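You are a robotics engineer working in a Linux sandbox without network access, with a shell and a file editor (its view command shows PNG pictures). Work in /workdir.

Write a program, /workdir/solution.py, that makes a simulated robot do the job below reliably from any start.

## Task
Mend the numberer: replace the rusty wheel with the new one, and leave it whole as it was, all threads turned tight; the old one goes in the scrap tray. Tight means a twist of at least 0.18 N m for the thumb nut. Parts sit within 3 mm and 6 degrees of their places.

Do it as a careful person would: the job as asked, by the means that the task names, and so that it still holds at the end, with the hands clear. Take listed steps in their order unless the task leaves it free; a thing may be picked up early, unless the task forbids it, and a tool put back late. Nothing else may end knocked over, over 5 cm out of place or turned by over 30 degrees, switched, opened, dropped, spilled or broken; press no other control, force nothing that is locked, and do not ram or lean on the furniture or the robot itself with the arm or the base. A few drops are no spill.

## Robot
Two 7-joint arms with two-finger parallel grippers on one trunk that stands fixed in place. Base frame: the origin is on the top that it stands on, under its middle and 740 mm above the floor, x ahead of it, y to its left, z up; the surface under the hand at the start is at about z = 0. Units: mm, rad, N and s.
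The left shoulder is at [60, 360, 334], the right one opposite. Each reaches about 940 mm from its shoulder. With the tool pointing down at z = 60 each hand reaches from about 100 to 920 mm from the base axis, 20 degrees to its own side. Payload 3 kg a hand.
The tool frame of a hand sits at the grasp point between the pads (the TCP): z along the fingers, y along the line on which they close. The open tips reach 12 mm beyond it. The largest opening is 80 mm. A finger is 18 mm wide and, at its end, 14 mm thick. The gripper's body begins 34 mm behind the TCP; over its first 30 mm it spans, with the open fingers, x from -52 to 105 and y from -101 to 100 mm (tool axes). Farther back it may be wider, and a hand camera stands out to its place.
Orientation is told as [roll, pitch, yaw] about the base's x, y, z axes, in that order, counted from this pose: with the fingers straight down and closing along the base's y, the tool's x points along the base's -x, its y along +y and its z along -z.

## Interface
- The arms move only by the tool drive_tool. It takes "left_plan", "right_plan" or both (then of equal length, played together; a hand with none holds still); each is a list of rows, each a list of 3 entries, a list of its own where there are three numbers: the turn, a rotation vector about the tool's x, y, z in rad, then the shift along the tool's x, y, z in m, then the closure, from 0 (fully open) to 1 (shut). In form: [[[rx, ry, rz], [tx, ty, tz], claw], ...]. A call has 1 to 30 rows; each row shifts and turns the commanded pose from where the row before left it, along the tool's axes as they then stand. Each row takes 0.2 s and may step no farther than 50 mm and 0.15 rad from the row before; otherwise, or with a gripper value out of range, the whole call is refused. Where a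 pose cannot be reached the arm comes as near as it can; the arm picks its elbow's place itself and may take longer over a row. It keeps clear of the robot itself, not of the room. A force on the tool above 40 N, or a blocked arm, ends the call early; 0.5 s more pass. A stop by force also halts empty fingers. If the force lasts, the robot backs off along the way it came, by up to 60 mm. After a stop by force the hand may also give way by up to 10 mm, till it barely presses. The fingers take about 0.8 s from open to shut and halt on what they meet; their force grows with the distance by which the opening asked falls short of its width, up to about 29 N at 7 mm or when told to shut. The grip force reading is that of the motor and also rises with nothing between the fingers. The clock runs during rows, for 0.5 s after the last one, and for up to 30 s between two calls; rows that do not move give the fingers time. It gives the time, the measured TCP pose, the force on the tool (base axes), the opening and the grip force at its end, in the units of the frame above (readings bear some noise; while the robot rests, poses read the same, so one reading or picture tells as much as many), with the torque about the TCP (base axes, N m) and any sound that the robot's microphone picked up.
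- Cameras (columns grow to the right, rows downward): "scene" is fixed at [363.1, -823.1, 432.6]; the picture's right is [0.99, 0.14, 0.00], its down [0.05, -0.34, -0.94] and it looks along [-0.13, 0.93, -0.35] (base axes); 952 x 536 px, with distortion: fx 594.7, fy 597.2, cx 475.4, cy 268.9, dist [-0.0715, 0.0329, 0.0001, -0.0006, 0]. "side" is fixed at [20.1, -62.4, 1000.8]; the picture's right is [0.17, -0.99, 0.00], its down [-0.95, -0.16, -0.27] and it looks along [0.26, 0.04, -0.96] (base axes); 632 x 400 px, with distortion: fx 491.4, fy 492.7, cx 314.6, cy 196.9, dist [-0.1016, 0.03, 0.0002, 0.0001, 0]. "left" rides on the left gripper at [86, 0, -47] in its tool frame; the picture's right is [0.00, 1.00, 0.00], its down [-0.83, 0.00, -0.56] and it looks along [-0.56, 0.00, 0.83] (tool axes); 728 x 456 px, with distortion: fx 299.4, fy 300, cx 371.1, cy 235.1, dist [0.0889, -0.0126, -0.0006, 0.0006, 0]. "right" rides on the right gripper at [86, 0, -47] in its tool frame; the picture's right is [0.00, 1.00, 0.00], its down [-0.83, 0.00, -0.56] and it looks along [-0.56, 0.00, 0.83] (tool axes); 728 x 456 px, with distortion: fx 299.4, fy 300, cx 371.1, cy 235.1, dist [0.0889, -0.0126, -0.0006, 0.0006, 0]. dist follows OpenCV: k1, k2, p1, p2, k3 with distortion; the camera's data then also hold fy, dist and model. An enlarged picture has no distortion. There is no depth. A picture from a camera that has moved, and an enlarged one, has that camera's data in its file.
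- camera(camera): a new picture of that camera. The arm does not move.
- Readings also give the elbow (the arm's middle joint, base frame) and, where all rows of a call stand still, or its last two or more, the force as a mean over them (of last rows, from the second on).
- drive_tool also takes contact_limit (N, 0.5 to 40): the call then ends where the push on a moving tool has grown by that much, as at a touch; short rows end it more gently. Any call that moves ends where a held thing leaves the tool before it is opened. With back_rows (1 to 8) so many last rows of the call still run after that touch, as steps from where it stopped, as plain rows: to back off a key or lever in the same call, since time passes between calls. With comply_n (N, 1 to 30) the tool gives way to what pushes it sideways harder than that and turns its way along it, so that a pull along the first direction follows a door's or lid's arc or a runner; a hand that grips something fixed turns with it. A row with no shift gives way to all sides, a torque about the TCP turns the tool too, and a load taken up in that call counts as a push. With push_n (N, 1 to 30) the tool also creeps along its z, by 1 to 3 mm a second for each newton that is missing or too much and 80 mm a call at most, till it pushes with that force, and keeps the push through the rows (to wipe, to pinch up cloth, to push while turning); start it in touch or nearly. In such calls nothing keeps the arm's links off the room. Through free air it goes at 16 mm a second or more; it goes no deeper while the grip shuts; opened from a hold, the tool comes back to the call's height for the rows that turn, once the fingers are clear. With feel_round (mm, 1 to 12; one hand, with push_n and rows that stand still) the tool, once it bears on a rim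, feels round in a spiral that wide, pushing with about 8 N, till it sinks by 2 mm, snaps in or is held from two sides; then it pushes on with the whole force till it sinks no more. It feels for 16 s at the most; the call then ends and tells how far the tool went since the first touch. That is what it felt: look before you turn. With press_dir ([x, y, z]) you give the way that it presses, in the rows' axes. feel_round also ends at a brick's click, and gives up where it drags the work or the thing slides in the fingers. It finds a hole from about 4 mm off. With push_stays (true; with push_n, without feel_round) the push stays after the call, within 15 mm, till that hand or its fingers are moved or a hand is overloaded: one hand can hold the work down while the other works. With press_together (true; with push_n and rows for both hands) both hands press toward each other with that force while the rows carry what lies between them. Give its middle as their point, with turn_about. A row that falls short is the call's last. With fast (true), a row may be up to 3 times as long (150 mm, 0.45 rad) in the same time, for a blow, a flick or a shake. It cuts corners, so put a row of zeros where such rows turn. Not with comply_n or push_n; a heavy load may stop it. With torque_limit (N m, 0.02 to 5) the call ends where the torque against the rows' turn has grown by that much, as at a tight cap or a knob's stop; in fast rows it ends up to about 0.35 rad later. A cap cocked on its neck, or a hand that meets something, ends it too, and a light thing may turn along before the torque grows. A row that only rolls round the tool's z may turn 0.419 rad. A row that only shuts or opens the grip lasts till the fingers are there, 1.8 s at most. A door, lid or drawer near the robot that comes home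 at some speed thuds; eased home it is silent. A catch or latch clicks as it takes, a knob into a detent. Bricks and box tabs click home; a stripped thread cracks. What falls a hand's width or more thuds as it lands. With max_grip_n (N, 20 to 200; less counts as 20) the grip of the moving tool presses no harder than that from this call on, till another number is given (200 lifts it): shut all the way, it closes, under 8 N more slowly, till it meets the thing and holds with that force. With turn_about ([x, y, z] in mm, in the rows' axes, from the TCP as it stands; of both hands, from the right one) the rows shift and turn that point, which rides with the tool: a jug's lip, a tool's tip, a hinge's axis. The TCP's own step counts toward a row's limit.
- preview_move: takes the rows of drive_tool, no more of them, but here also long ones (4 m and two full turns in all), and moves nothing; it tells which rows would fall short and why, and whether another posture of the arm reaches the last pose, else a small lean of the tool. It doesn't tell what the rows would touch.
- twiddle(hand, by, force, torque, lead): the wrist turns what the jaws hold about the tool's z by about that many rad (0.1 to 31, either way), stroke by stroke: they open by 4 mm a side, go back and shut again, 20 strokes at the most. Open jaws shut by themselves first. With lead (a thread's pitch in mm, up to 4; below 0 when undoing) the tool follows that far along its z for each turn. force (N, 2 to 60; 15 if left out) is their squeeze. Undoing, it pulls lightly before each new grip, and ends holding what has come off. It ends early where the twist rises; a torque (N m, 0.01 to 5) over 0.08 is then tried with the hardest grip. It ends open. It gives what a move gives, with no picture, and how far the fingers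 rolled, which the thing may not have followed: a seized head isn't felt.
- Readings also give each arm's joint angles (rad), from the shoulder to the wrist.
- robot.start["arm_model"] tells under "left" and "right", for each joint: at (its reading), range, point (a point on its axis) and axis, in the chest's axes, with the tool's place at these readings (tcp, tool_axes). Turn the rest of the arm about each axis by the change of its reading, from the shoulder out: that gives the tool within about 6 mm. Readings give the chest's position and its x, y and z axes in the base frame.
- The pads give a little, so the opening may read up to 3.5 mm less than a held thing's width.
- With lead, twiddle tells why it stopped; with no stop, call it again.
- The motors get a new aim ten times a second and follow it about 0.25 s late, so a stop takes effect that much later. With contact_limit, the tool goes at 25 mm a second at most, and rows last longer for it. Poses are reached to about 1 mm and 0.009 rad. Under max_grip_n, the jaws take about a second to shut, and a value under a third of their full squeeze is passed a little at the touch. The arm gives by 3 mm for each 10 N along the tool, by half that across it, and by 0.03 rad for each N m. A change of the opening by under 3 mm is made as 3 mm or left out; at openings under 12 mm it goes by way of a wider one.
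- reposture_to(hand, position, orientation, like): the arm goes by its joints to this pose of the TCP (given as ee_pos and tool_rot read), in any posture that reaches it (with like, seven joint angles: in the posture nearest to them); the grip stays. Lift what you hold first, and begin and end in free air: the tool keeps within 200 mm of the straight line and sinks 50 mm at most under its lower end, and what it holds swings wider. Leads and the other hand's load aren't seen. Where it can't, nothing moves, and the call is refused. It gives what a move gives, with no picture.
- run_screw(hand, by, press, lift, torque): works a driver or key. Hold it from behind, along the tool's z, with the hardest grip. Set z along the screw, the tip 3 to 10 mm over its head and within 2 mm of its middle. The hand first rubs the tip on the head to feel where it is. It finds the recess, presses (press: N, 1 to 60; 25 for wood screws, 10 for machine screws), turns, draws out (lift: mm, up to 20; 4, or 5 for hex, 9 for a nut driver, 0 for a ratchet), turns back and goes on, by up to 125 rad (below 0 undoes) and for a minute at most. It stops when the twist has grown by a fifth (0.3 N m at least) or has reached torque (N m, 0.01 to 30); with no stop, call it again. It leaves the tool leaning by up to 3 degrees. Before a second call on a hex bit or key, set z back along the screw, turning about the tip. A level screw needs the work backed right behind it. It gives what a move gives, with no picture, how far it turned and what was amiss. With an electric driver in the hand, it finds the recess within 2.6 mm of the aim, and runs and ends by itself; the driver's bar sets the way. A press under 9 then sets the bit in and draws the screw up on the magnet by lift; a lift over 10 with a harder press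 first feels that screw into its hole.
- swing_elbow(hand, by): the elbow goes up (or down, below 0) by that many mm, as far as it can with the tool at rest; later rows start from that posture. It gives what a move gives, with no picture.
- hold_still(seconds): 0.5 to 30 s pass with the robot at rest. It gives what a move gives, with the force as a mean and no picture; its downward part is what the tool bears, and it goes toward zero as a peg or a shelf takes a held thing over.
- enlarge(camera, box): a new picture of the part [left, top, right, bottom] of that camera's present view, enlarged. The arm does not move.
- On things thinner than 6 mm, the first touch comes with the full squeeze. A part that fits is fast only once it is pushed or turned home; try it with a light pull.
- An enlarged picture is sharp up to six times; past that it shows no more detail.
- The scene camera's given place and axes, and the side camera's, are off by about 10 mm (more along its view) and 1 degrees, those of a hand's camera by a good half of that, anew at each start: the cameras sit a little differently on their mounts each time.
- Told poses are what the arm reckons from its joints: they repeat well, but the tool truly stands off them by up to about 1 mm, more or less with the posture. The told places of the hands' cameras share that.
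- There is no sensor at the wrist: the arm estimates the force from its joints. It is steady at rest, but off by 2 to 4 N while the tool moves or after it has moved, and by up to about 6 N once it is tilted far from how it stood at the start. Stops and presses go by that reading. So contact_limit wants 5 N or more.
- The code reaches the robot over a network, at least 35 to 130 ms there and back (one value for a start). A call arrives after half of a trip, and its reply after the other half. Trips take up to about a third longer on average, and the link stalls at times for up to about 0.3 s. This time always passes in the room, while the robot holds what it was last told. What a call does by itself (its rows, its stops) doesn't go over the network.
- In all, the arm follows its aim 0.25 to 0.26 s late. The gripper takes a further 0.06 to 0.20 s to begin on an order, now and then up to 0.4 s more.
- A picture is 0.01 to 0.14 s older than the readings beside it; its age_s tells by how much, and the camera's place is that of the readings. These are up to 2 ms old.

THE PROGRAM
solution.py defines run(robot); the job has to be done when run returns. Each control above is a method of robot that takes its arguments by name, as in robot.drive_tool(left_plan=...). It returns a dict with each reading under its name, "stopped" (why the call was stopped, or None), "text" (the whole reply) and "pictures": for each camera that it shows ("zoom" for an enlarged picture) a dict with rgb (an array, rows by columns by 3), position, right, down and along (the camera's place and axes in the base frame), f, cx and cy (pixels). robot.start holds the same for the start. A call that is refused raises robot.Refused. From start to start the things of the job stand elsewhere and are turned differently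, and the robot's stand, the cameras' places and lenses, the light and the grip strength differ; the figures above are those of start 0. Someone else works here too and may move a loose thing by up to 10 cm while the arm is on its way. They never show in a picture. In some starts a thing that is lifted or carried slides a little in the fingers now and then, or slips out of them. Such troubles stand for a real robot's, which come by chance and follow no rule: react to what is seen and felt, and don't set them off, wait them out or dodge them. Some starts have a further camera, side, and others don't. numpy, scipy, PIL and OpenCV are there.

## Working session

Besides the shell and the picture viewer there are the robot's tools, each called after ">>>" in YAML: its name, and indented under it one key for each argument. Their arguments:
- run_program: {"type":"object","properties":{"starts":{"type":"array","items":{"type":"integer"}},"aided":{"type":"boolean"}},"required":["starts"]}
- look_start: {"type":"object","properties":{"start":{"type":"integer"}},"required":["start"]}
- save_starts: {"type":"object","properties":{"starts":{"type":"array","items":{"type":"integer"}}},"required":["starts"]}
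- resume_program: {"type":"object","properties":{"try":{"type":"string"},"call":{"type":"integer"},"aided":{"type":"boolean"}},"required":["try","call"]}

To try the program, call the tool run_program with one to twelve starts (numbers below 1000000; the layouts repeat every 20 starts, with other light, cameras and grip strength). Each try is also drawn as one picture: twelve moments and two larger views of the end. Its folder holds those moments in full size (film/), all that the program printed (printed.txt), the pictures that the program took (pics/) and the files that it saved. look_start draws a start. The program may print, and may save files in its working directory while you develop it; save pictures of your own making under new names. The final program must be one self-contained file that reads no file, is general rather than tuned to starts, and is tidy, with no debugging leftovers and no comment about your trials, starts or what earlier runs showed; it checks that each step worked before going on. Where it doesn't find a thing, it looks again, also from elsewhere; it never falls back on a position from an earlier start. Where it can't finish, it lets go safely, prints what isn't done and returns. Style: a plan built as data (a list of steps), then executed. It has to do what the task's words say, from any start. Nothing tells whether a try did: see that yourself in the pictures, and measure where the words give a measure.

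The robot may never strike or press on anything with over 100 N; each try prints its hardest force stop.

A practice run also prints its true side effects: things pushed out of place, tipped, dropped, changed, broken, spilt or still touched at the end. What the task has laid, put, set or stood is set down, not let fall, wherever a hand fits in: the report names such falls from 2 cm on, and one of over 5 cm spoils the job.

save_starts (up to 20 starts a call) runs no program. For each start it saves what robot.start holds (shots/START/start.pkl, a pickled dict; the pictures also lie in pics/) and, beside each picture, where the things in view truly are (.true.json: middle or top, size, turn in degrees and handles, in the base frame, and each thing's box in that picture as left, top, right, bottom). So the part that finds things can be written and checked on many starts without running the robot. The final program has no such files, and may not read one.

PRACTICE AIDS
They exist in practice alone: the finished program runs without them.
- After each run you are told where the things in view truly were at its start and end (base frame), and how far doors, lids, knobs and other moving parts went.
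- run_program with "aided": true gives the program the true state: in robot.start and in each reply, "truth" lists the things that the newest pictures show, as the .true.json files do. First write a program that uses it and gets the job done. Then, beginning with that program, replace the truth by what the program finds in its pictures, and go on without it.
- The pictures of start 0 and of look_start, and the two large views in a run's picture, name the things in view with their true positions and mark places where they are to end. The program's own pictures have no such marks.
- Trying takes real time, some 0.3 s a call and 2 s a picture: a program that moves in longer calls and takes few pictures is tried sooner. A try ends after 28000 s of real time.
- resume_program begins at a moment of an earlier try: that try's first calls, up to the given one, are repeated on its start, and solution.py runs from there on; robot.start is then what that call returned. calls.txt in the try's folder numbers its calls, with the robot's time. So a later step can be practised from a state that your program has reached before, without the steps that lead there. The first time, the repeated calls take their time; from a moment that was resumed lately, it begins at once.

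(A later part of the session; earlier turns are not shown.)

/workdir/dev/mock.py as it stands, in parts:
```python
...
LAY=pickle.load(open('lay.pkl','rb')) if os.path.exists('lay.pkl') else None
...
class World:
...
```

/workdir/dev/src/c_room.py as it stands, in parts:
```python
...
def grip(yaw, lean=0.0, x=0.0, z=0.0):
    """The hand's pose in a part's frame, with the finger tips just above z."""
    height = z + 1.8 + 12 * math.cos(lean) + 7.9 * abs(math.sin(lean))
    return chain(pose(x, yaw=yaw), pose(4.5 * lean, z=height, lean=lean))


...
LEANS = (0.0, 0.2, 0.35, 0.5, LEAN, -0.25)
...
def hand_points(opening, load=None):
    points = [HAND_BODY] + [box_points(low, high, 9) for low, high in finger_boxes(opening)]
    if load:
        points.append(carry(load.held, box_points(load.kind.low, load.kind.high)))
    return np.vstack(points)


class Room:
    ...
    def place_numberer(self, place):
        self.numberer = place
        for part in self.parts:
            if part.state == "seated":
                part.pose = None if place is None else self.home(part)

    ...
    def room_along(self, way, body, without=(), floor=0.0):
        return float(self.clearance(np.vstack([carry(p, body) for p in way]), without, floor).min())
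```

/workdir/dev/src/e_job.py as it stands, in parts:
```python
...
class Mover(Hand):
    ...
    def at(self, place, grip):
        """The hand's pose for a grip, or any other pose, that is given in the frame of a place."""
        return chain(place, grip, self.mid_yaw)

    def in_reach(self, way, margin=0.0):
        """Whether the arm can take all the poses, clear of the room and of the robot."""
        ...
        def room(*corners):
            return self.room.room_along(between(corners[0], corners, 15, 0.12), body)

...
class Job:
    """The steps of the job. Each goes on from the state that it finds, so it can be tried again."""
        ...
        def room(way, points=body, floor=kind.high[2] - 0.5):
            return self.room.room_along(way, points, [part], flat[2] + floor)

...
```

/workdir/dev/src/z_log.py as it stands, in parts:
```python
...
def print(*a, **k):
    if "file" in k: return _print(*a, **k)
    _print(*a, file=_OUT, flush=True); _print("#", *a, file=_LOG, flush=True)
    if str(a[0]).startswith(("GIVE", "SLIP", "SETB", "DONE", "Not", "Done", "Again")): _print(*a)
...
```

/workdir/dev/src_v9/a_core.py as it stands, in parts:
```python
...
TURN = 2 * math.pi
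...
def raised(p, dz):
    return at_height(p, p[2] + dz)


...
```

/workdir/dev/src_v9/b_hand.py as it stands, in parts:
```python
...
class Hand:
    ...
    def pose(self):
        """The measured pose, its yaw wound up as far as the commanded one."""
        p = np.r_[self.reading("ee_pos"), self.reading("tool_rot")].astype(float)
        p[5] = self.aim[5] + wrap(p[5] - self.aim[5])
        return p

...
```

>>> run_program:
  starts: [13,12]
  aided: true

```text
start 13: the program ran to its end; ended at 739 s after 556 calls; force stops 0; side effects: none; picture: runs/048_start13/film.png
truly, at the start (base frame, mm): wheel middle [385.0, -75.0, 36.0], turned -90.0 degrees; wheel middle [385.0, -75.0, 48.0], turned -90.0 degrees; wheel middle [438.0, -213.0, 6.0], turned -62.0 degrees; wheel middle [385.0, -75.0, 72.0], turned -90.0 degrees; wheel middle [385.0, -75.0, 84.0], turned -90.0 degrees; brass bridge middle [406.0, -75.0, 96.0], turned -90.0 degrees; thumb nut middle [385.0, -75.0, 108.0], turned -90.0 degrees; rusty wheel middle [385.0, -75.0, 60.0], turned -90.0 degrees; scrap tray top [369.0, 265.0, 4.0], turned -69.0 degrees; numberer leaflet middle [608.0, -125.0, 133.0], turned -88.0 degrees; scrap tray middle [369.0, 265.0, 16.0], turned -69.0 degrees
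truly, at the end (base frame, mm): wheel middle [385.0, -75.0, 36.0], turned -90.0 degrees; wheel middle [385.0, -75.0, 48.0], turned -90.0 degrees; wheel middle [438.0, -213.0, 6.0], turned -62.0 degrees; wheel middle [385.0, -75.0, 72.0], turned -90.0 degrees; wheel middle [385.0, -75.0, 84.0], turned -90.0 degrees; brass bridge middle [406.0, -75.0, 96.0], turned -90.0 degrees; thumb nut middle [385.0, -75.0, 108.0], turned -90.0 degrees; rusty wheel middle [385.0, -75.0, 60.0], turned -90.0 degrees; scrap tray top [369.0, 265.0, 4.0], turned -69.0 degrees; numberer leaflet middle [608.0, -125.0, 133.0], turned -88.0 degrees; scrap tray middle [369.0, 265.0, 16.0], turned -69.0 degrees
GIVE 64 -187 grip [0.66 0.58] 0.3
GIVE 60 -140 grip [ 0.66 -0.15] 0.6
GIVE 45 -180 grip [0.66 0.64] 0.6
GIVE 60 -100 grip [ 0.66 -0.54] 0.9
GIVE 45 -105 no plan
GIVE 100 -220 drag [0.66 0.57] [0.6 0.8]
GIVE 80 -180 grip [0.66 1.  ] 0.7
GIVE 105 -60 drag [ 0.66 -0.74] [0.4 0.3]
GIVE 120 -20 drag [ 0.66 -1.  ] [0.6 0.6]
GIVE 125 30 grip [-0.25 -3.04] 0.5
GIVE 105 70 grip [0.66 0.22] 0.9
GIVE 100 100 no plan
GIVE 120 140 grip [ 0.66 -0.7 ] 1.1
GIVE 120 180 grip [ 0.66 -1.1 ] 1.2
GIVE 160 220 grip [ 0.66 -0.64] 0.5
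GIVE 140 -220 grip [0.66 0.48] 0.3
GIVE 180 -260 grip [ 0.66 -0.15] 0.8
GIVE 200 -300 grip [ 0.66 -0.26] 0.5
GIVE 220 -340 grip [0.66 0.25] 0.4
GIVE 200 260 grip [ 0.66 -0.18] 0.4
GIVE 225 320 no plan
GIVE 304 -365 grip [ 0.   -1.39] 0.8
GIVE 228 -305 grip [-0.25 -2.99] 0.7
GIVE 168 -227 grip [-0.25 -2.44] 0.3
Done: the numberer is mended and the rusty wheel lies in the scrap tray.

start 12: the program ran to its end; ended at 774 s after 573 calls; force stops 0; side effects: none; picture: runs/048_start12/film.png
truly, at the start (base frame, mm): wheel middle [285.0, -25.0, 36.0], turned -90.0 degrees; wheel middle [285.0, -25.0, 48.0], turned -90.0 degrees; wheel middle [150.0, -210.0, 6.0], turned 15.0 degrees; wheel middle [285.0, -25.0, 72.0], turned -90.0 degrees; wheel middle [285.0, -25.0, 84.0], turned -90.0 degrees; brass bridge middle [306.0, -25.0, 96.0], turned -90.0 degrees; thumb nut middle [285.0, -25.0, 108.0], turned -90.0 degrees; rusty wheel middle [285.0, -25.0, 60.0], turned -90.0 degrees; scrap tray top [413.0, 299.0, 4.0], turned -102.0 degrees; numberer leaflet middle [511.0, -110.0, 133.0], turned -77.0 degrees; scrap tray middle [413.0, 299.0, 16.0], turned -102.0 degrees
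truly, at the end (base frame, mm): wheel middle [285.0, -25.0, 36.0], turned -90.0 degrees; wheel middle [285.0, -25.0, 48.0], turned -90.0 degrees; wheel middle [150.0, -210.0, 6.0], turned 15.0 degrees; wheel middle [285.0, -25.0, 72.0], turned -90.0 degrees; wheel middle [285.0, -25.0, 84.0], turned -90.0 degrees; brass bridge middle [306.0, -25.0, 96.0], turned -90.0 degrees; thumb nut middle [285.0, -25.0, 108.0], turned -90.0 degrees; rusty wheel middle [285.0, -25.0, 60.0], turned -90.0 degrees; scrap tray top [413.0, 299.0, 4.0], turned -102.0 degrees; numberer leaflet middle [511.0, -110.0, 133.0], turned -77.0 degrees; scrap tray middle [413.0, 299.0, 16.0], turned -102.0 degrees
GIVE 64 -187 grip [0.66 0.58] 1.0
GIVE 60 -140 grip [ 0.66 -0.15] 0.5
GIVE 45 -180 grip [0.66 0.64] 0.6
GIVE 60 -100 grip [ 0.66 -0.54] 0.9
GIVE 45 -105 no plan
GIVE 100 -220 drag [0.66 0.57] [0.5 2. ]
GIVE 80 -180 grip [0.66 1.  ] 1.1
GIVE 105 -60 drag [ 0.66 -0.74] [0.4 1. ]
GIVE 120 -20 drag [ 0.66 -1.  ] [0.7 0.2]
GIVE 125 30 grip [-0.25 -3.04] 0.6
GIVE 105 70 grip [0.66 0.22] 0.4
GIVE 100 100 no plan
GIVE 120 140 grip [ 0.66 -0.7 ] 0.8
GIVE 120 180 grip [ 0.66 -1.1 ] 0.9
GIVE 160 220 grip [ 0.66 -0.64] 0.3
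GIVE 140 -220 drag [0.5  0.38] [0.9 2.1]
GIVE 180 -260 drag [ 0.5  -0.15] [0.8 0.9]
GIVE 200 -300 grip [ 0.66 -0.26] 0.3
GIVE 220 -340 grip [0.66 0.25] 0.4
GIVE 200 260 grip [ 0.66 -0.81] 1.0
GIVE 225 320 grip [ 0.66 -0.48] 0.5
GIVE 304 -365 grip [ 0.   -1.39] 0.9
GIVE 228 -305 grip [-0.25 -2.99] 0.8
GIVE 168 -227 drag [0.5  0.38] [0.4 1.4]
Done: the numberer is mended and the rusty wheel lies in the scrap tray.
```

```bash
cd /workdir/dev; cat > t83.py <<'E'
from mock import *
import mock
job=Job(Robot); mock.W=World(job,LAY[12],np.random.default_rng(0),0); room=job.room; L=LAY[12]
room.place_numberer(L['N']); room.tray=L['tray']; room.leaflet=L['leaflet']
part=job.spare; part.state='loose'; H=job.hand; body=hand_points(0)
for x,y in ((117,-247),(107,-225),(64,-217),(119,-227),(208,-350),(168,-270),(150,-280),(80,-235),(45,-105),(100,100),(80,140),(160,260),(180,300)):
    part.pose=pose(x,y); out=[]
    for closed in (0,1):
      mock.ROUGH_HAND=body if closed else hand_points(58)
      for leans,n,off in ((LEANS,12,0),(LEANS,24,0),((.85,1.0,-.5,-.75),24,0),((.5,.66,.85,1.0,-.5,-.75),24,15)):
        c=0
        for lean in leans:
            for k in range(n):
                p=H.at(pose(x,y),grip(k*TURN/n,lean,z=11)); p=p+pose(*off*(np.array([x-60,y-np.sign(y)*360])/np.hypot(x-60,y-np.sign(y)*360)))
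                c+=room.room_along([p,raised(p,25),raised(p,60)],body,[part],11.5)>3 and H.in_reach([p,raised(p,40)],.1)
        out.append(c)
    print(x,y,out,flush=True)
E
OMP_NUM_THREADS=1 python t83.py
```

```text
117 -247 [0, 0, 4, 12, 0, 0, 6, 12]
107 -225 [1, 1, 10, 22, 1, 1, 10, 22]
64 -217 [0, 0, 2, 9, 0, 0, 7, 9]
119 -227 [1, 2, 14, 25, 1, 2, 14, 25]
208 -350 [1, 2, np.int64(16), np.int64(25), 1, 2, np.int64(16), np.int64(25)]
168 -270 [0, 0, 18, np.int64(28), 0, 0, 18, np.int64(28)]
150 -280 [0, 0, 4, 15, 0, 0, 9, 16]
80 -235 [0, 0, 2, 5, 0, 0, 1, 8]
45 -105 [2, 2, 5, 5, 2, 2, 5, 5]
100 100 [1, 1, 10, 15, 1, 1, 10, 15]
80 140 [0, 0, 3, 3, 0, 0, 3, 3]
160 260 [0, 0, 15, 22, 0, 0, 15, 22]
180 300 [0, 0, np.int64(10), np.int64(21), 0, 0, np.int64(10), np.int64(21)]
```

```bash
cd /workdir/dev; ls; cat build.sh; wc -l src/*
```

```text
a.txt
b.txt
ba.py
ba1.py
ba2.py
build.sh
d0.png
d1.png
d10.png
d11.png
d2.png
d3.png
d4.png
d5.png
d6.png
d7.png
d8.png
d9.png
ds.py
e.py
e0.png
e1.png
e1.py
e2.png
e3.png
e4.png
e5.png
e6.png
el.py
final_v1.py
kin.py
lay.pkl
lib0.py
lib1.py
m.png
m0.txt
m1.txt
m108.png
m112.npy
m2.png
m_scene.png
m_side.png
mock.py
mont.py
mount0.npy
mounts.pkl
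mounts2.pkl
mounts3.pkl
mv.py
nuts.pkl
o1.txt
o2.txt
prof
rows.npy
seats.pkl
src
src_v1
src_v2
src_v3
src_v4
src_v5
src_v6
src_v7
src_v8
src_v9
sub.py
t1.py
t10.py
t11.py
t12.py
t13.py
t14.py
t15.py
t16.py
t17.py
t18.py
t19.py
t2.py
t20.py
t21.py
t22.py
t23.py
t24.py
t25.py
t26.py
t27.py
t28.py
t29.py
t3.py
t30.py
t31.py
t32.py
t33.py
t34.py
t35.py
t36.py
t4.py
t40.py
t41.py
t42.py
t43.py
t44.py
t45.py
t46.py
t47.py
t48.py
t49.py
t5.py
t50.py
t51.py
t52.py
t53.py
t54.py
t55.py
t56.py
t57.py
t58.py
t59.py
t6.py
t60.py
t60a.txt
t60b.txt
t61.py
t62.py
t63.py
t64.py
t65.py
t66.py
t67.py
t68.py
t7.py
t70.py
t71.py
t72.py
t73.py
t74.py
t75.py
t76.py
t77.py
t78.py
t79.py
t8.py
t80.py
t81.py
t82.py
t83.py
t9.py
tight.py
truth.py
vlib.py
#!/bin/sh
cd /workdir/dev/src; cat a_core.py b_hand.py c_room.py d_vision.py d_eyes.py e_job.py "$@" > /workdir/solution.py; python -m py_compile /workdir/solution.py && wc -l /workdir/solution.py
   105 src/a_core.py
   173 src/b_hand.py
   259 src/c_room.py
   325 src/d_eyes.py
    41 src/d_true_eyes.py
   187 src/d_vision.py
   634 src/e_job.py
   180 src/e_job0.py
     4 src/x_elbow.py
     9 src/x_glyph.py
    19 src/x_probe.py
     7 src/x_survey.py
    32 src/y_body.py
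     9 src/y_drop.py
    10 src/y_flip.py
    21 src/y_gap.py
    23 src/y_tip.py
    63 src/z_log.py
  2101 total
```

```bash
cd /workdir/dev; cat src/a_core.py src/b_hand.py
```

```text
"""Mend the numberer: swap its rusty wheel for the new one and scrap the old one.

The left hand does the work and the looking; the right one helps to turn over a part that has
fallen on its back. A pose is (x, y, z, roll, lean, yaw) in mm and rad.
A hand's frame is upright when the fingers point down: they close along y, the camera is at -x.
A part's frame lies on its underside, in the middle of the hole that goes on the spindle.
"""
import contextlib
import copy
import itertools
import math
import re
from dataclasses import dataclass

import cv2
import numpy as np
from scipy.optimize import least_squares
from scipy.spatial.transform import Rotation

TURN = 2 * math.pi
FLAT = TURN / 10                     # from one digit of a wheel to the next
TOOL = np.diag([-1.0, 1.0, -1.0])    # the robot's tool axes in the hand's frame


class Setback(Exception):
    """A step went wrong in a way that another attempt may put right."""


class Blocked(Setback):
    """The hand has met something where nothing was known to be."""


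class GiveUp(Exception):
    """The job cannot be finished."""


# ---------------------------------------------------------------- geometry

def pose(x=0.0, y=0.0, z=0.0, roll=0.0, lean=0.0, yaw=0.0):
    return np.array([x, y, z, roll, lean, yaw], float)


def matrix(p):
    m = np.eye(4)
    m[:3, :3] = Rotation.from_euler("xyz", p[3:]).as_matrix()
    m[:3, 3] = p[:3]
    return m


def wrap(angle, period=TURN):
    return (angle + period / 2) % period - period / 2


def vector(m, near_yaw=0.0):
    p = np.r_[m[:3, 3], Rotation.from_matrix(m[:3, :3]).as_euler("xyz")]
    p[5] = near_yaw + wrap(p[5] - near_yaw)
    return p


def chain(a, b, near_yaw=0.0):
    """Pose b, which is given in frame a, in a's own parent frame."""
    return vector(matrix(a) @ matrix(b), near_yaw)


def inverse(p):
    return vector(np.linalg.inv(matrix(p)))


def carry(p, points):
    m = matrix(p)
    return np.asarray(points, float) @ m[:3, :3].T + m[:3, 3]


def at_height(p, z):
    return np.r_[p[:2], z, p[3:]]


def raised(p, dz):
    return at_height(p, p[2] + dz)


def apart(a, b):
    return float(np.linalg.norm(np.asarray(a)[:2] - np.asarray(b)[:2]))


def tilt(p):
    return math.acos(np.clip(matrix(p)[2, 2], -1, 1))


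def is_level(p):
    return math.sin(tilt(p)) < 0.1


def between(start, goals, step, turn):
    """Evenly spaced poses from start through the goals, without start itself."""
    way = []
    for goal in goals:
        change = goal - start
        n = max(1, math.ceil(np.linalg.norm(change[:3]) / step),
                math.ceil(np.linalg.norm(change[3:]) / turn))
        way += [start + change * (i + 1) / n for i in range(n)]
        start = goal
    return way


# ---------------------------------------------------------------- the arms

class Arm:
    """The postures of an arm that keep its elbow on top, and so away from the wall."""

    def __init__(self, start, side):
        model, chest = start["arm_model"][side], np.array(start["chest axes"])
        self.zero, self.limits = np.array(model["at"]), np.array(model["range"])
        self.swivel = 0.0 if side == "left" else -0.25       # turns the right shoulder out of the way
        self.limits[5, 0] = 0.1      # a straight wrist would make the elbow swing out
        self.limits[3, 1] -= 0.08 * (side == "right")        # and so would a fully folded right arm
        self.points = model["point"] @ chest + start["chest position"]
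        self.axes = model["axis"] @ chest / np.linalg.norm(model["axis"], axis=1)[:, None]
        self.tcp = model["tcp"] @ chest + start["chest position"]
        self.hand_axes = Rotation.from_matrix((model["tool_axes"] @ chest).T @ TOOL).as_matrix()

    def links(self, joints):
        """Each joint's point and axis, and the hand's place and axes."""
        turn, shift, points, axes = np.eye(3), np.zeros(3), [], []
        for point, axis, angle in zip(self.points, self.axes, joints - self.zero):
            points.append(turn @ point + shift)
            axes.append(turn @ axis)
            turn = turn @ cv2.Rodrigues(axis * angle)[0]
            shift = points[-1] - turn @ point
        return np.array(points), np.array(axes), turn @ self.tcp + shift, turn @ self.hand_axes

    def posture(self, goal, margin=0.0):
        """The joint angles for the hand's pose, or None if they come within margin of a limit."""
        x, y, _ = carry(goal, (0, 0, 200)) - self.points[0]
        bearing, sense = math.atan2(y, x), np.sign(self.axes[0, 2])
        joints = np.array([sense * bearing, 0.3, self.swivel, 2.2, 0, 1.2, sense * (bearing - goal[5])])
        wanted = matrix(goal)[:3, :3]
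        for _ in range(20):
            points, axes, tcp, hand_axes = self.links(joints)
            miss = np.r_[goal[:3] - tcp, 300 * cv2.Rodrigues(wanted @ hand_axes.T)[0][:, 0]]
            if np.linalg.norm(miss) < 1:
                inside = np.minimum(joints - self.limits[:, 0], self.limits[:, 1] - joints)
                inside[3] = min(4 * inside[3], joints[3] - 0.6)     # the elbow may fold nearly all the way
                return joints if inside.min() > margin else None
            slopes = np.c_[np.cross(axes, tcp - points), 300 * axes].T * [1, 1, 0, 1, 1, 1, 1]
            step = np.linalg.lstsq(slopes, miss, rcond=None)[0]
            joints = joints + step / max(1, 2 * np.abs(step).max())
        return None


class Hand:
    """Moves one arm to poses in the base frame and keeps track of its commanded pose."""

    def __init__(self, robot, side):
        self.robot, self.side, self.reply = robot, side, robot.start
        self.arm = Arm(robot.start, side)
        self.aim = pose()
        self.aim = self.pose
        self.opening = 80.0
        self.load = None
        self.barred = []             # poses that the hand has failed to reach

    def reading(self, name):
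        return self.reply[f"{self.side}_{name}"]

    @property
    def width(self):
        return self.reading("width")

    @property
    def pose(self):
        """The measured pose, its yaw wound up as far as the commanded one."""
        p = np.r_[self.reading("ee_pos"), self.reading("tool_rot")].astype(float)
        p[5] = self.aim[5] + wrap(p[5] - self.aim[5])
        return p

    def rows(self, way):
        rows, before = [], matrix(self.aim)
        for p in way:
            step = np.linalg.inv(before) @ matrix(p)
            turn = TOOL @ Rotation.from_matrix(step[:3, :3]).as_rotvec()
            rows.append([turn.tolist(), (TOOL @ step[:3, 3] / 1000).tolist(), 1 - self.opening / 80])
            before = matrix(p)
        return {f"{self.side}_plan": rows}

    def check_load(self):
        if self.load and self.width < self.load.kind.width - 8:
            raise Setback(f"the {self.load.name} has left the fingers")

    def check_arrival(self, goal, stop):
        off = self.pose - goal
        if stop or np.linalg.norm(off[:3]) > 4 or np.linalg.norm(off[3:]) > 0.04:
            self.barred.append(goal)
            self.aim = self.pose
            raise Setback("a move was stopped" if stop else "a move fell short")

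    def drive(self, way, **options):
        """Play the way, and return why it was stopped, if it was."""
        for i in range(0, len(way), 30):
            piece, start = way[i:i + 30], self.aim
            self.reply = self.robot.drive_tool(**self.rows(piece), **options)
            stop, self.aim = self.reply["stopped"], piece[-1]
            if stop:
                line = np.array([start] + between(start, piece, 0.1, 0.002))
                self.aim = line[np.linalg.norm(line[:, :3] - self.pose[:3], axis=1).argmin()]
                if "row's line" not in stop:
                    self.aim = self.pose
            self.check_load()
            if stop:
                return stop
        return None

    def move(self, *goals, step=30):
        """Go through the goals in straight lines."""
        if not all(np.allclose(goal, self.aim) for goal in goals):
            self.check_arrival(goals[-1], self.drive(between(self.aim, goals, step, 0.13)))

    def reposture(self, goal):
        """Go to a goal close by, joint by joint, ending with the elbow on top."""
        joints = self.arm.posture(goal)
        if joints is None:
            raise Setback("a pose is out of reach")
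        try:
            self.reply = self.robot.reposture_to(hand=self.side, position=goal[:3].tolist(),
                                                 orientation=wrap(goal[3:]).tolist(), like=joints.tolist())
        except self.robot.Refused:
            self.barred.append(goal)
            raise
        self.aim = goal
        if self.reply["stopped"]:
            self.aim = self.pose
        self.check_load()
        self.check_arrival(goal, self.reply["stopped"])

    def glide(self, goal):
        """Go to a goal in a nearly straight line, with the elbow on top all the way."""
        for p in between(self.aim, [goal], 80, 0.4):
            self.reposture(p)

    def touch(self, goal, force):
        """Go slowly toward the goal until a touch, and return how far short of it that was."""
        self.drive(between(self.aim, [goal], 2, 0.13), contact_limit=force)
        return np.linalg.norm(self.pose[:3] - goal[:3])

    def lower(self, z, force=7):
        """Go straight down to z or to a touch, and return the height reached."""
        self.touch(at_height(self.aim, z), force)
        return self.pose[2]

    def press(self, way, **options):
        """Play the way while pressing down lightly, and return the height reached."""
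        down = TOOL @ matrix(self.aim)[:3, :3].T @ [0, 0, -1.0]
        self.drive(way, push_n=8, press_dir=down.tolist(), **options)
        self.aim = self.pose
        return self.aim[2]

    def rise(self, z):
        """Go straight up from whatever the hand bears on."""
        self.drive(between(self.aim, [at_height(self.aim, z)], 10, 0.13))
        self.aim = self.pose

    def feel(self, radius):
        """Feel round on a rim for the way down, and return the height reached."""
        return self.press([self.aim] * 2, feel_round=radius)

    def jaws(self, opening):
        self.opening = min(opening, 80)
        self.drive([self.aim] * 2)
        return self.width

    def twiddle(self, **options):
        wrist = self.reading("joint angles")[6]
        self.reply = self.robot.twiddle(hand=self.side, **options)
        self.aim = self.aim + pose(yaw=self.reading("joint angles")[6] - wrist)
        self.aim, self.opening = self.pose, self.width
        return self.reply["stopped"] or ""
```

```bash
cd /workdir/dev; cat src/c_room.py src/d_vision.py
```

```text
# ---------------------------------------------------------------- shapes

def polygon(radius, corners, turn=0.0):
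    angles = turn + np.arange(corners) * TURN / corners
    return radius * np.c_[np.cos(angles), np.sin(angles)]


def rectangle(x0, x1, y0, y1):
    return np.array([[x0, y0], [x1, y0], [x1, y1], [x0, y1]], float)


class Solid:
    """A convex prism with circles (x, radius, z) on its top and on its underside."""

    def __init__(self, outline, low, high, top=(), under=(), creases=False, spacing=2.0):
        sides = np.roll(outline, -1, 0) - outline
        lengths = np.linalg.norm(sides, axis=1)
        along = np.c_[sides / lengths[:, None], 0 * lengths]
        outward = np.cross(along, [0, 0, 1])
        self.normals = np.vstack([[0, 0, -1], [0, 0, 1], outward])
        self.offsets = np.r_[-low, high, (outward[:, :2] * outline).sum(1)]
        self.creases = creases

        def spread(length):
            n = max(1, round(length / spacing))
            return (np.arange(n) + 0.5) / n

        edges = []                   # point, direction, the two faces that meet there
        for i, (corner, side) in enumerate(zip(outline, sides)):
            for face, z in enumerate((low, high)):
                edges += [[*(corner + t * side), z, *along[i], face, i + 2] for t in spread(lengths[i])]
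            before = (i - 1) % len(outline)
            edges += [[*corner, low + t * (high - low), 0, 0, 1, before + 2, i + 2] for t in spread(high - low)]
        for face, circles in enumerate((under, top)):
            for x, r, z in circles:
                edges += [[x + r * math.cos(a), r * math.sin(a), z, -math.sin(a), math.cos(a), 0, face, -1]
                          for a in TURN * spread(1.5 * TURN * r)]
        edges = np.array(edges)
        self.points, self.tangents, self.faces = edges[:, :3], edges[:, 3:6], edges[:, 6:].astype(int)

    def mirrored(self, height):
        """The solid as it stands when its part, of that height, lies on its back."""
        other, down = copy.copy(self), [1, 1, -1]
        other.points, other.tangents = self.points * down + [0, 0, height], self.tangents * down
        other.normals, other.offsets = self.normals * down, self.offsets - self.normals[:, 2] * height
        return other

    def edges(self, eye):
        facing = np.r_[self.normals @ eye > self.offsets, False][self.faces]
        shown = facing.any(1) if self.creases else facing[:, 0] != facing[:, 1]
        return self.points[shown], self.tangents[shown]

    def hides(self, points, eye):
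        room = self.offsets - points @ self.normals.T
        rate = (eye - points) @ self.normals.T
        share = room / np.where(np.abs(rate) < 1e-9, 1e-9, rate)
        enter = np.where(rate < 0, share, 0).max(1)
        leave = np.where(rate >= 0, share, 1).min(1)
        return (leave - np.maximum(enter, 0)) * np.linalg.norm(eye - points, axis=1) > 0.5


def block(low, high, margin=0.0):
    """A box that serves only to hide what lies behind it."""
    (x0, y0, z0), (x1, y1, z1) = np.subtract(low, margin), np.add(high, margin)
    return Solid(rectangle(x0, x1, y0, y1), z0, z1, spacing=1000)


def box_points(low, high, spacing=12):
    """Points on the faces of a box."""
    axes = [np.linspace(a, b, 1 + math.ceil((b - a) / spacing)) for a, b in zip(low, high)]
    grid = np.stack(np.meshgrid(*axes), -1).reshape(-1, 3)
    return grid[((grid == low) | (grid == high)).any(1)]


def box_distance(place, low, high, points):
    m = matrix(place)
    local = m[:3, :3].T @ (points - m[:3, 3]).T
    outside = np.maximum(np.c_[list(low)] - local, local - np.c_[list(high)])
    return np.sqrt((np.maximum(outside, 0) ** 2).sum(0)) + np.minimum(outside.max(0), 0)


# ---------------------------------------------------------------- the parts and the room

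WHEEL_COUNT = 5
WHEEL_HEIGHT = 12.0
BASE_TOP = 17.5
STACK_FOOT = 30.0
BRIDGE_SEAT = 91.0
NUT_SEAT = 100.0
THREAD_START = 108.6                 # where the nut rests before it is turned
STUD_TIP = 111.0
POST = 46.0                          # from the spindle to the bridge's other support
PITCH = 1.25
TRAY_FLOOR = 4.0
LEAFLET_SLOPE = math.pi / 3
LEAFLET_SIZE = (310.0, 424.0)
SURE = 0.52                          # the share of a shape's edges that has to show in a picture
LEAN = 0.66                          # lets the palm pass beside the stud


def grip(yaw, lean=0.0, x=0.0, z=0.0):
    """The hand's pose in a part's frame, with the finger tips just above z."""
    height = z + 1.8 + 12 * math.cos(lean) + 7.9 * abs(math.sin(lean))
    return chain(pose(x, yaw=yaw), pose(4.5 * lean, z=height, lean=lean))


@dataclass(eq=False)
class Kind:
    shape: list
    low: tuple                       # corners of the bounding box
    high: tuple
    yaws: np.ndarray                 # the turns in which it looks different
    width: float                     # between the pads
    opening: float
    grips: list
    seat_grips: list                 # those that suit the work on the spindle
    sure: float = SURE

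    @property
    def middle(self):
        return np.add(self.low, self.high) / 2

    def lying(self, overturned):
        return [solid.mirrored(self.high[2]) for solid in self.shape] if overturned else self.shape


LEANS = (0.0, 0.2, 0.35, 0.5, LEAN, -0.25)
BRIDGE_OUTLINE = rectangle(-17.9, 59.8, -14.9, 14.9)
NUT_OUTLINE = polygon(14.95, 24)
WHEEL = Kind([Solid(polygon(24.0, 10, FLAT / 2), 0.4, 8.45,
                    top=[(0, 11.0, 12.0), (0, 6.4, 12.0)], under=[(0, 11.0, 0.0), (0, 6.4, 0.0)])],
             (-24, -24, 0), (24, 24, 12), np.arange(4) * FLAT / 4, 44.6, 58,
             [grip((k + 0.5) * FLAT, lean) for lean in LEANS for k in range(10)], [grip(1.5 * FLAT, LEAN)])
BRIDGE = Kind([Solid(BRIDGE_OUTLINE, 0, 9, creases=True,
                     top=[(0, 4.5, 9.0), (POST, 4.5, 9.0)], under=[(0, 4.5, 0.0), (POST, 4.5, 0.0)])],
              (-18, -15, 0), (60, 15, 9), np.arange(36) * math.pi / 36, 29.6, 44,
              [grip(yaw, lean, x) for lean in LEANS for x in (21, 4, 38) for yaw in (0, math.pi)],
              [grip(0, x=21)], sure=0.6)     # half its edges still fit when it is shifted lengthwise
NUT = Kind([Solid(NUT_OUTLINE, 6.3, 15.8, top=[(0, 13.7, 17.0), (0, 4.3, 17.0)]),
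            Solid(polygon(9.0, 20), 0, 6.3, under=[(0, 4.3, 0.0)])],
           (-15, -15, 0), (15, 15, 17), np.zeros(1), 28.8, 44,
           [grip(k * TURN / 12, lean, z=4) for lean in LEANS for k in range(12)],
           [grip(k * TURN / 12, z=4) for k in range(12)], sure=0.45)      # its shape leaves out the knurls
BASE_SHAPE = [Solid(rectangle(-39.7, 74.7, -49.7, 49.7), 3.7, BASE_TOP, spacing=4)]
NUMBERER_SHAPE = BASE_SHAPE + [Solid(BRIDGE_OUTLINE, BRIDGE_SEAT, NUT_SEAT),
                               Solid(NUT_OUTLINE, NUT_SEAT + 6.3, NUT_SEAT + 15.8)]
TRAY_SHAPE = [Solid(rectangle(-68.5, 68.5, -53.5, 53.5), 0, 32, spacing=6)]


@dataclass(eq=False)
class Part:
    name: str
    kind: Kind
    seat: np.ndarray                 # its place in the numberer's frame
    state: str = "seated"            # seated, askew (on the spindle), held, loose, lost or scrapped
    pose: np.ndarray = None          # in the base frame, when last seen
    held: np.ndarray = None          # in the hand's frame
    rusty: bool = False
    unread: bool = False             # it is not known which digit faces where
    overturned: bool = False         # it lies on its back; its frame is then on its top

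    @property
    def shape(self):
        return self.kind.lying(self.overturned)

    @property
    def good_grips(self):
        """The grips that suit its next step: leaning for the tray, upright to read it or turn it over."""
        if self.rusty or self.unread or self.overturned:
            return [g for g in self.kind.grips if abs(g[4] - LEAN * self.rusty) < 0.1]
        return self.kind.seat_grips

    def turned(self, place, angle):
        """That pose, turned about the upright line through the part's middle."""
        middle = carry(place, self.kind.middle)
        return chain(pose(*middle, yaw=angle), place - pose(*middle), place[5])


TRUNK_FOOT = [(pose(), (-52, -52, 0), (52, 52, 65)), (pose(), (-50, -36, 0), (80, 36, 100))]
ROBOT = [(pose(z=100, lean=-0.2), (-27, -27, 0), (27, 27, 800))]                     # the trunk's pole
ROBOT += [(pose(60, y), *corners) for y in (-360, 360) for corners in (
    ((-155, -92, 0), (15, 92, 22)), ((-155, -72, 0), (0, 72, 120)),                  # an arm's foot
    ((-45, -115, 289), (45, 115, 379)))]                                             # and its shoulder
ROBOT += [(pose(60, y, yaw=k * TURN / 8), (-72, -30, 0), (72, 30, 400))              # the round column between them
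          for y in (-360, 360) for k in range(4)]
HAND_BODY = np.vstack([box_points(*corners) for corners in (
    ((-19, -101, 34), (19, 101, 50), 12),        # palm
    ((-27, -102, 50), (27, 102, 105), 20),
    ((28, -17, 34), (52, 17, 82), 12),           # block opposite the camera
    ((-101, -20, 40), (-80, 20, 60), 12),        # camera
    ((-110, -20, 60), (-72, 20, 85), 14),
    ((-72, -8, 62), (-27, 8, 95), 14),
    ((-70, -70, 105), (70, 70, 165), 30),        # wrist
    ((-45, -45, 190), (45, 45, 290), 45))])


def finger_boxes(opening):
    return [((-half, y, low), (half, y + thick, high))
            for half, thick, low, high in ((9, 14, -12, 10), (11, 26, 10, 34))
            for y in (opening / 2, -opening / 2 - thick)]


def hand_points(opening, load=None):
    points = [HAND_BODY] + [box_points(low, high, 9) for low, high in finger_boxes(opening)]
    if load:
        points.append(carry(load.held, box_points(load.kind.low, load.kind.high)))
    return np.vstack(points)


class Room:
    """Where things stand, and how much room that leaves the hand."""

    def __init__(self, parts):
        self.parts = parts
        self.numberer = self.tray = self.leaflet = None

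    def home(self, part):
        return chain(self.numberer, part.seat)

    def place_numberer(self, place):
        self.numberer = place
        for part in self.parts:
            if part.state == "seated":
                part.pose = None if place is None else self.home(part)

    def boxes(self, without=(), floor=0.0):
        """What stands higher than the floor, each as (place, low corner, high corner)."""
        boxes = [(p.pose, p.kind.low, p.kind.high) for p in self.parts
                 if p.state not in ("held", "lost") and p.pose is not None and p not in without]
        if self.numberer is not None:
            boxes += [(self.numberer, (-40, -68, 0), (75, 68, 5)),
                      (self.numberer, (-40, -50, 0), (75, 50, BASE_TOP)),
                      (self.numberer, (-26, -26, 0), (58, 26, STACK_FOOT)),
                      (self.numberer, (-6, -6, 0), (6, 6, STUD_TIP)),
                      (self.numberer, (POST - 6, -6, 0), (POST + 6, 6, 103))]
        if self.tray is not None and "tray" not in without:
            boxes += [(self.tray, (-70, y - 3, 0), (70, y + 3, 32)) for y in (-52, 52)]
            boxes += [(self.tray, (x - 3, -55, 0), (x + 3, 55, 32)) for x in (-67, 67)]
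            boxes.append((self.tray, (-70, -55, 0), (70, 55, TRAY_FLOOR)))
        boxes = [(place, low, high) for place, low, high in boxes if place[2] + high[2] > floor + 1]
        if self.leaflet is not None:
            boxes.append(self.leaflet)
        return boxes + TRUNK_FOOT + ROBOT + [(pose(), *corners) for corners in self.walls()]

    def walls(self):
        """What stands round the bench: ahead behind the leaflet, and at both ends."""
        ahead = 630 if self.leaflet is None else max(630, self.leaflet[0][0] + 200)
        left, right = (500, -575) if self.numberer is None else self.numberer[1] + [575, -600]
        return [((ahead, -900, 0), (990, 900, 900)),
                ((-300, left, 0), (990, 900, 900)), ((-300, -900, 0), (990, right, 900))]

    def clearance(self, points, without=(), floor=0.0):
        """The distance from each of the points to the nearest thing in the room."""
        return np.min([box_distance(*box, points) for box in self.boxes(without, floor)], axis=0)

    def room_along(self, way, body, without=(), floor=0.0):
        return float(self.clearance(np.vstack([carry(p, body) for p in way]), without, floor).min())


# ---------------------------------------------------------------- pictures

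TABLE_CELL = 3
TABLE = np.stack(np.meshgrid(np.arange(0.0, 700, TABLE_CELL), np.arange(-480.0, 480, TABLE_CELL), 6.0), -1)[:, :, 0]


class View:
    """An undistorted picture of the hand's camera, with the hand as it stood."""

    def __init__(self, picture, hand_pose, width, mount):
        self.picture, self.rgb = picture, picture["rgb"]
        self.told = np.column_stack([picture[axis] for axis in ("right", "down", "along")])
        self.told_position = np.array(picture["position"], float)
        self.f, self.centre = picture["f"], np.array([picture["cx"], picture["cy"]])
        self.size = np.array(self.rgb.shape[1::-1])
        self.mount = mount           # shift (mm) and turn (mrad) of the camera from its told place
        self.hand_pose, self.width = hand_pose, width
        self.fingers = ([block(low, high, 2) for low, high in finger_boxes(width)], hand_pose)
        self.smooth = cv2.GaussianBlur(16 * np.sqrt(self.rgb.astype(np.float32) + 8), (0, 0), 1.0)
        gx, gy = (cv2.Sobel(self.smooth, -1, *order, scale=1 / 8) for order in ((1, 0), (0, 1)))
        xx, yy, xy = ((a * b).mean(2) for a, b in ((gx, gx), (gy, gy), (gx, gy)))
        self.grain = np.dstack([xx - yy, 2 * xy]) / (xx + yy + 2.0 ** 2)[..., None]
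        self.busy = (xx + yy) / (xx + yy + 4.0 ** 2)

    def silhouette(self, mask):
        """The same view, showing nothing but the mask."""
        rgb = np.dstack([mask.astype(np.uint8) * 200] * 3)
        return View({**self.picture, "rgb": rgb}, self.hand_pose, self.width, self.mount)

    def camera(self, mount=None):
        mount = self.mount if mount is None else mount
        return (self.told_position + self.told @ mount[:3],
                self.told @ Rotation.from_rotvec(mount[3:] / 1000).as_matrix())

    @property
    def eye(self):
        return self.camera()[0]

    def project(self, points, mount=None):
        eye, axes = self.camera(mount)
        local = (np.asarray(points, float) - eye) @ axes
        return self.centre + self.f * local[..., :2] / np.maximum(local[..., 2:], 1)

    def rays(self, pixels):
        flat = (np.asarray(pixels, float) - self.centre) / self.f
        return np.concatenate([flat, np.ones_like(flat[..., :1])], -1) @ self.camera()[1].T

    def scale(self, point):
        """Pixels per mm at that point."""
        return self.f / ((point - self.eye) @ self.camera()[1][:, 2])

    def shows(self, points, others=()):
        """Which points lie in the picture, hidden neither by the fingers nor by the others."""
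        pixels = self.project(points)
        shown = ((pixels > 3) & (pixels < self.size - 4)).all(1)
        for shape, place in (self.fingers, *others):
            back = inverse(place)
            local, eye = carry(back, points), carry(back, self.eye)
            for solid in shape:
                shown &= ~solid.hides(local, eye)
        return shown

    def edges(self, shape, place, others=()):
        """The points and directions of the shape's edges that show, in the shape's frame."""
        eye = carry(inverse(place), self.eye)
        points, tangents = map(np.vstack, zip(*(solid.edges(eye) for solid in shape)))
        shown = self.shows(carry(place, points), [*others, (shape, place)] if shape[1:] else others)
        return points[shown], tangents[shown]

    def trace(self, place, points, tangents):
        """Those edges in the picture: pixels and unit normals."""
        pixels = self.project(carry(place, points))
        along = self.project(carry(place, points + 0.1 * tangents)) - pixels
        along /= np.linalg.norm(along, axis=1, keepdims=True) + 1e-9
        return pixels, along[:, ::-1] * [1, -1]

    def nearest_edges(self, pixels, normals, reach):
        """Where the picture has an edge within reach along each normal, and whether it has one."""
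        steps = np.arange(-reach - 1, reach + 2.0)
        across = normals[:, ::-1] * [1, -1]
        profile = np.mean([sample(self.smooth, (pixels + s * across)[:, None] + steps[:, None] * normals[:, None])
                           for s in (-2, 0, 2)], 0)
        slope = np.linalg.norm(profile[:, 2:] - profile[:, :-2], axis=-1)
        steps = steps[1:-1]
        peak = np.zeros_like(slope, bool)
        peak[:, 1:-1] = (slope[:, 1:-1] >= slope[:, :-2]) & (slope[:, 1:-1] > slope[:, 2:])
        best = (peak * np.sqrt(slope) * np.exp(-0.7 * (steps / reach) ** 2)).argmax(1).clip(1, len(steps) - 2)
        rows = np.arange(len(best))
        a, b, c = (slope[rows, best + k] for k in (-1, 0, 1))
        offset = steps[best] + np.clip((a - c) / np.minimum(2 * (a - 2 * b + c), -1e-6), -1, 1)
        return pixels + offset[:, None] * normals, peak[rows, best] & (b > 5)

    def agreement(self, shape, place, others=()):
        """For each edge point that shows, how well (up to 1) the picture has such an edge."""
        pixels, normals = self.trace(place, *self.edges(shape, place, others))
        if not len(pixels):
            return np.zeros(0)
        found, there = self.nearest_edges(pixels, normals, 3)
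        return there * (sample(self.grain, found) * doubled(normals)).sum(1).clip(0)

    def slide(self, shape, place, radius, others=(), up=(0, 0, 1)):
        """Shift the shape by up to radius, square to up, to where it fits best: (score, new place)."""
        points, tangents = self.edges(shape, place, others)
        if len(points) < 12:
            return 0.0, place
        pixels, normals = self.trace(place, points, tangents)
        middle = carry(place, points.mean(0))
        shrink = min(1.0, 1.6 / self.scale(middle))
        reach = int(radius * self.scale(middle) * shrink) + 1
        field = cv2.resize(self.grain, None, fx=shrink, fy=shrink, interpolation=cv2.INTER_AREA)
        field = np.pad(cv2.GaussianBlur(field, (0, 0), 0.8), ((reach + 1,) * 2, (reach + 1,) * 2, (0, 0)))
        scores = np.zeros((2 * reach + 1,) * 2)
        for (u, v), way in zip(((pixels + 0.5) * shrink).astype(int) + 1, doubled(normals)):
            scores += field[v:v + 2 * reach + 1, u:u + 2 * reach + 1] @ way
        v, u = np.unravel_index(scores.argmax(), scores.shape)
        ray = self.rays(self.project(middle) + (np.array([u, v]) - reach) / shrink)
        moved = self.eye + ray * ((middle - self.eye) @ up) / min(ray @ up, -1e-3)
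        return scores.max() / len(points), place + pose(*(moved - middle))

    def match(self, shape, guesses, radius, spread, others=()):
        """The shape's best pose near any of the guesses, and the share of its edges seen there."""
        _, place = max((self.slide(shape, guess, radius, others) for guess in guesses), key=lambda fit: fit[0])
        extent = np.ptp(np.vstack([solid.points for solid in shape]), axis=0).max() * self.scale(place[:3])
        reaches = np.rint(np.geomspace(np.clip(0.04 * extent, 5, 16), 3, 5))
        place = settle(place, spread, lambda x: [(self, self.mount, shape, x, others)], [*reaches, 3])
        agreement = self.agreement(shape, place, others)
        unhidden = sum(len(solid.edges(carry(inverse(place), self.eye))[0]) for solid in shape)
        return place, agreement.sum() / max(len(agreement), 0.45 * unhidden)

    def peaks(self, weights, size, others):
        """Places on the table, best first, where the picture's weights are high over size (mm)."""
        open_table = self.shows(TABLE.reshape(-1, 3), others).reshape(TABLE.shape[:2])
        level = sample(weights.astype(np.float32), self.project(TABLE))[..., 0] * open_table
        level = cv2.GaussianBlur(level, (0, 0), size / 3 / TABLE_CELL)
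        top = (level == cv2.dilate(level, np.ones((size // TABLE_CELL,) * 2))) & (level > 0.1)
        return [pose(*TABLE[top][i, :2]) for i in np.argsort(-level[top])]

    def colours(self, points):
        return sample(self.rgb, self.project(points)).astype(float)


def sample(image, pixels):
    flat = pixels.reshape(-1, 1, 2).astype(np.float32)
    values = np.vstack([cv2.remap(image, flat[i:i + 30000], None, cv2.INTER_LINEAR, borderMode=cv2.BORDER_REPLICATE)
                        for i in range(0, len(flat), 30000)])
    return values.reshape(*pixels.shape[:-1], -1)


def doubled(normals):
    """Directions by twice their angle, so that opposite ones are the same."""
    return np.c_[normals[:, 0] ** 2 - normals[:, 1] ** 2, 2 * normals[:, 0] * normals[:, 1]]


def settle(x, spread, sightings, reaches):
    """Fit the numbers x, known to about spread, so that shapes lie on the edges in pictures.

    sightings(x) lists (view, mount, shape, place, others). The search along the edges narrows
    through reaches, in pixels.
    """
    first, x, spread = np.array(x, float), np.array(x, float), np.array(spread, float)
    for reach in reaches:
        matches = []
        for view, mount, shape, place, others in sightings(x):
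            view.mount = mount
            points, tangents = view.edges(shape, place, others)
            pixels, normals = view.trace(place, points, tangents)
            found, there = view.nearest_edges(pixels, normals, reach) if len(points) else (pixels, [])
            matches.append((points[there], found[there], normals[there]))

        def misses(x):
            return np.concatenate([
                ((view.project(carry(place, points), mount) - found) * normals).sum(1)
                for (view, mount, _, place, _), (points, found, normals) in zip(sightings(x), matches)])

        miss = misses(x)
        slopes = np.column_stack([(misses(x + 1e-3 * row) - miss) / 1e-3 for row in np.diag(spread)])
        step = np.zeros(len(x))
        for _ in range(8):
            weights = 0.25 / (1 + ((miss + slopes @ step) / max(0.8, reach / 4)) ** 2)
            step = np.linalg.solve(slopes.T @ (slopes * weights[:, None]) + np.eye(len(x)),
                                   -slopes.T @ (weights * miss) - (x - first) / spread)
        x += step * spread
    return x
```

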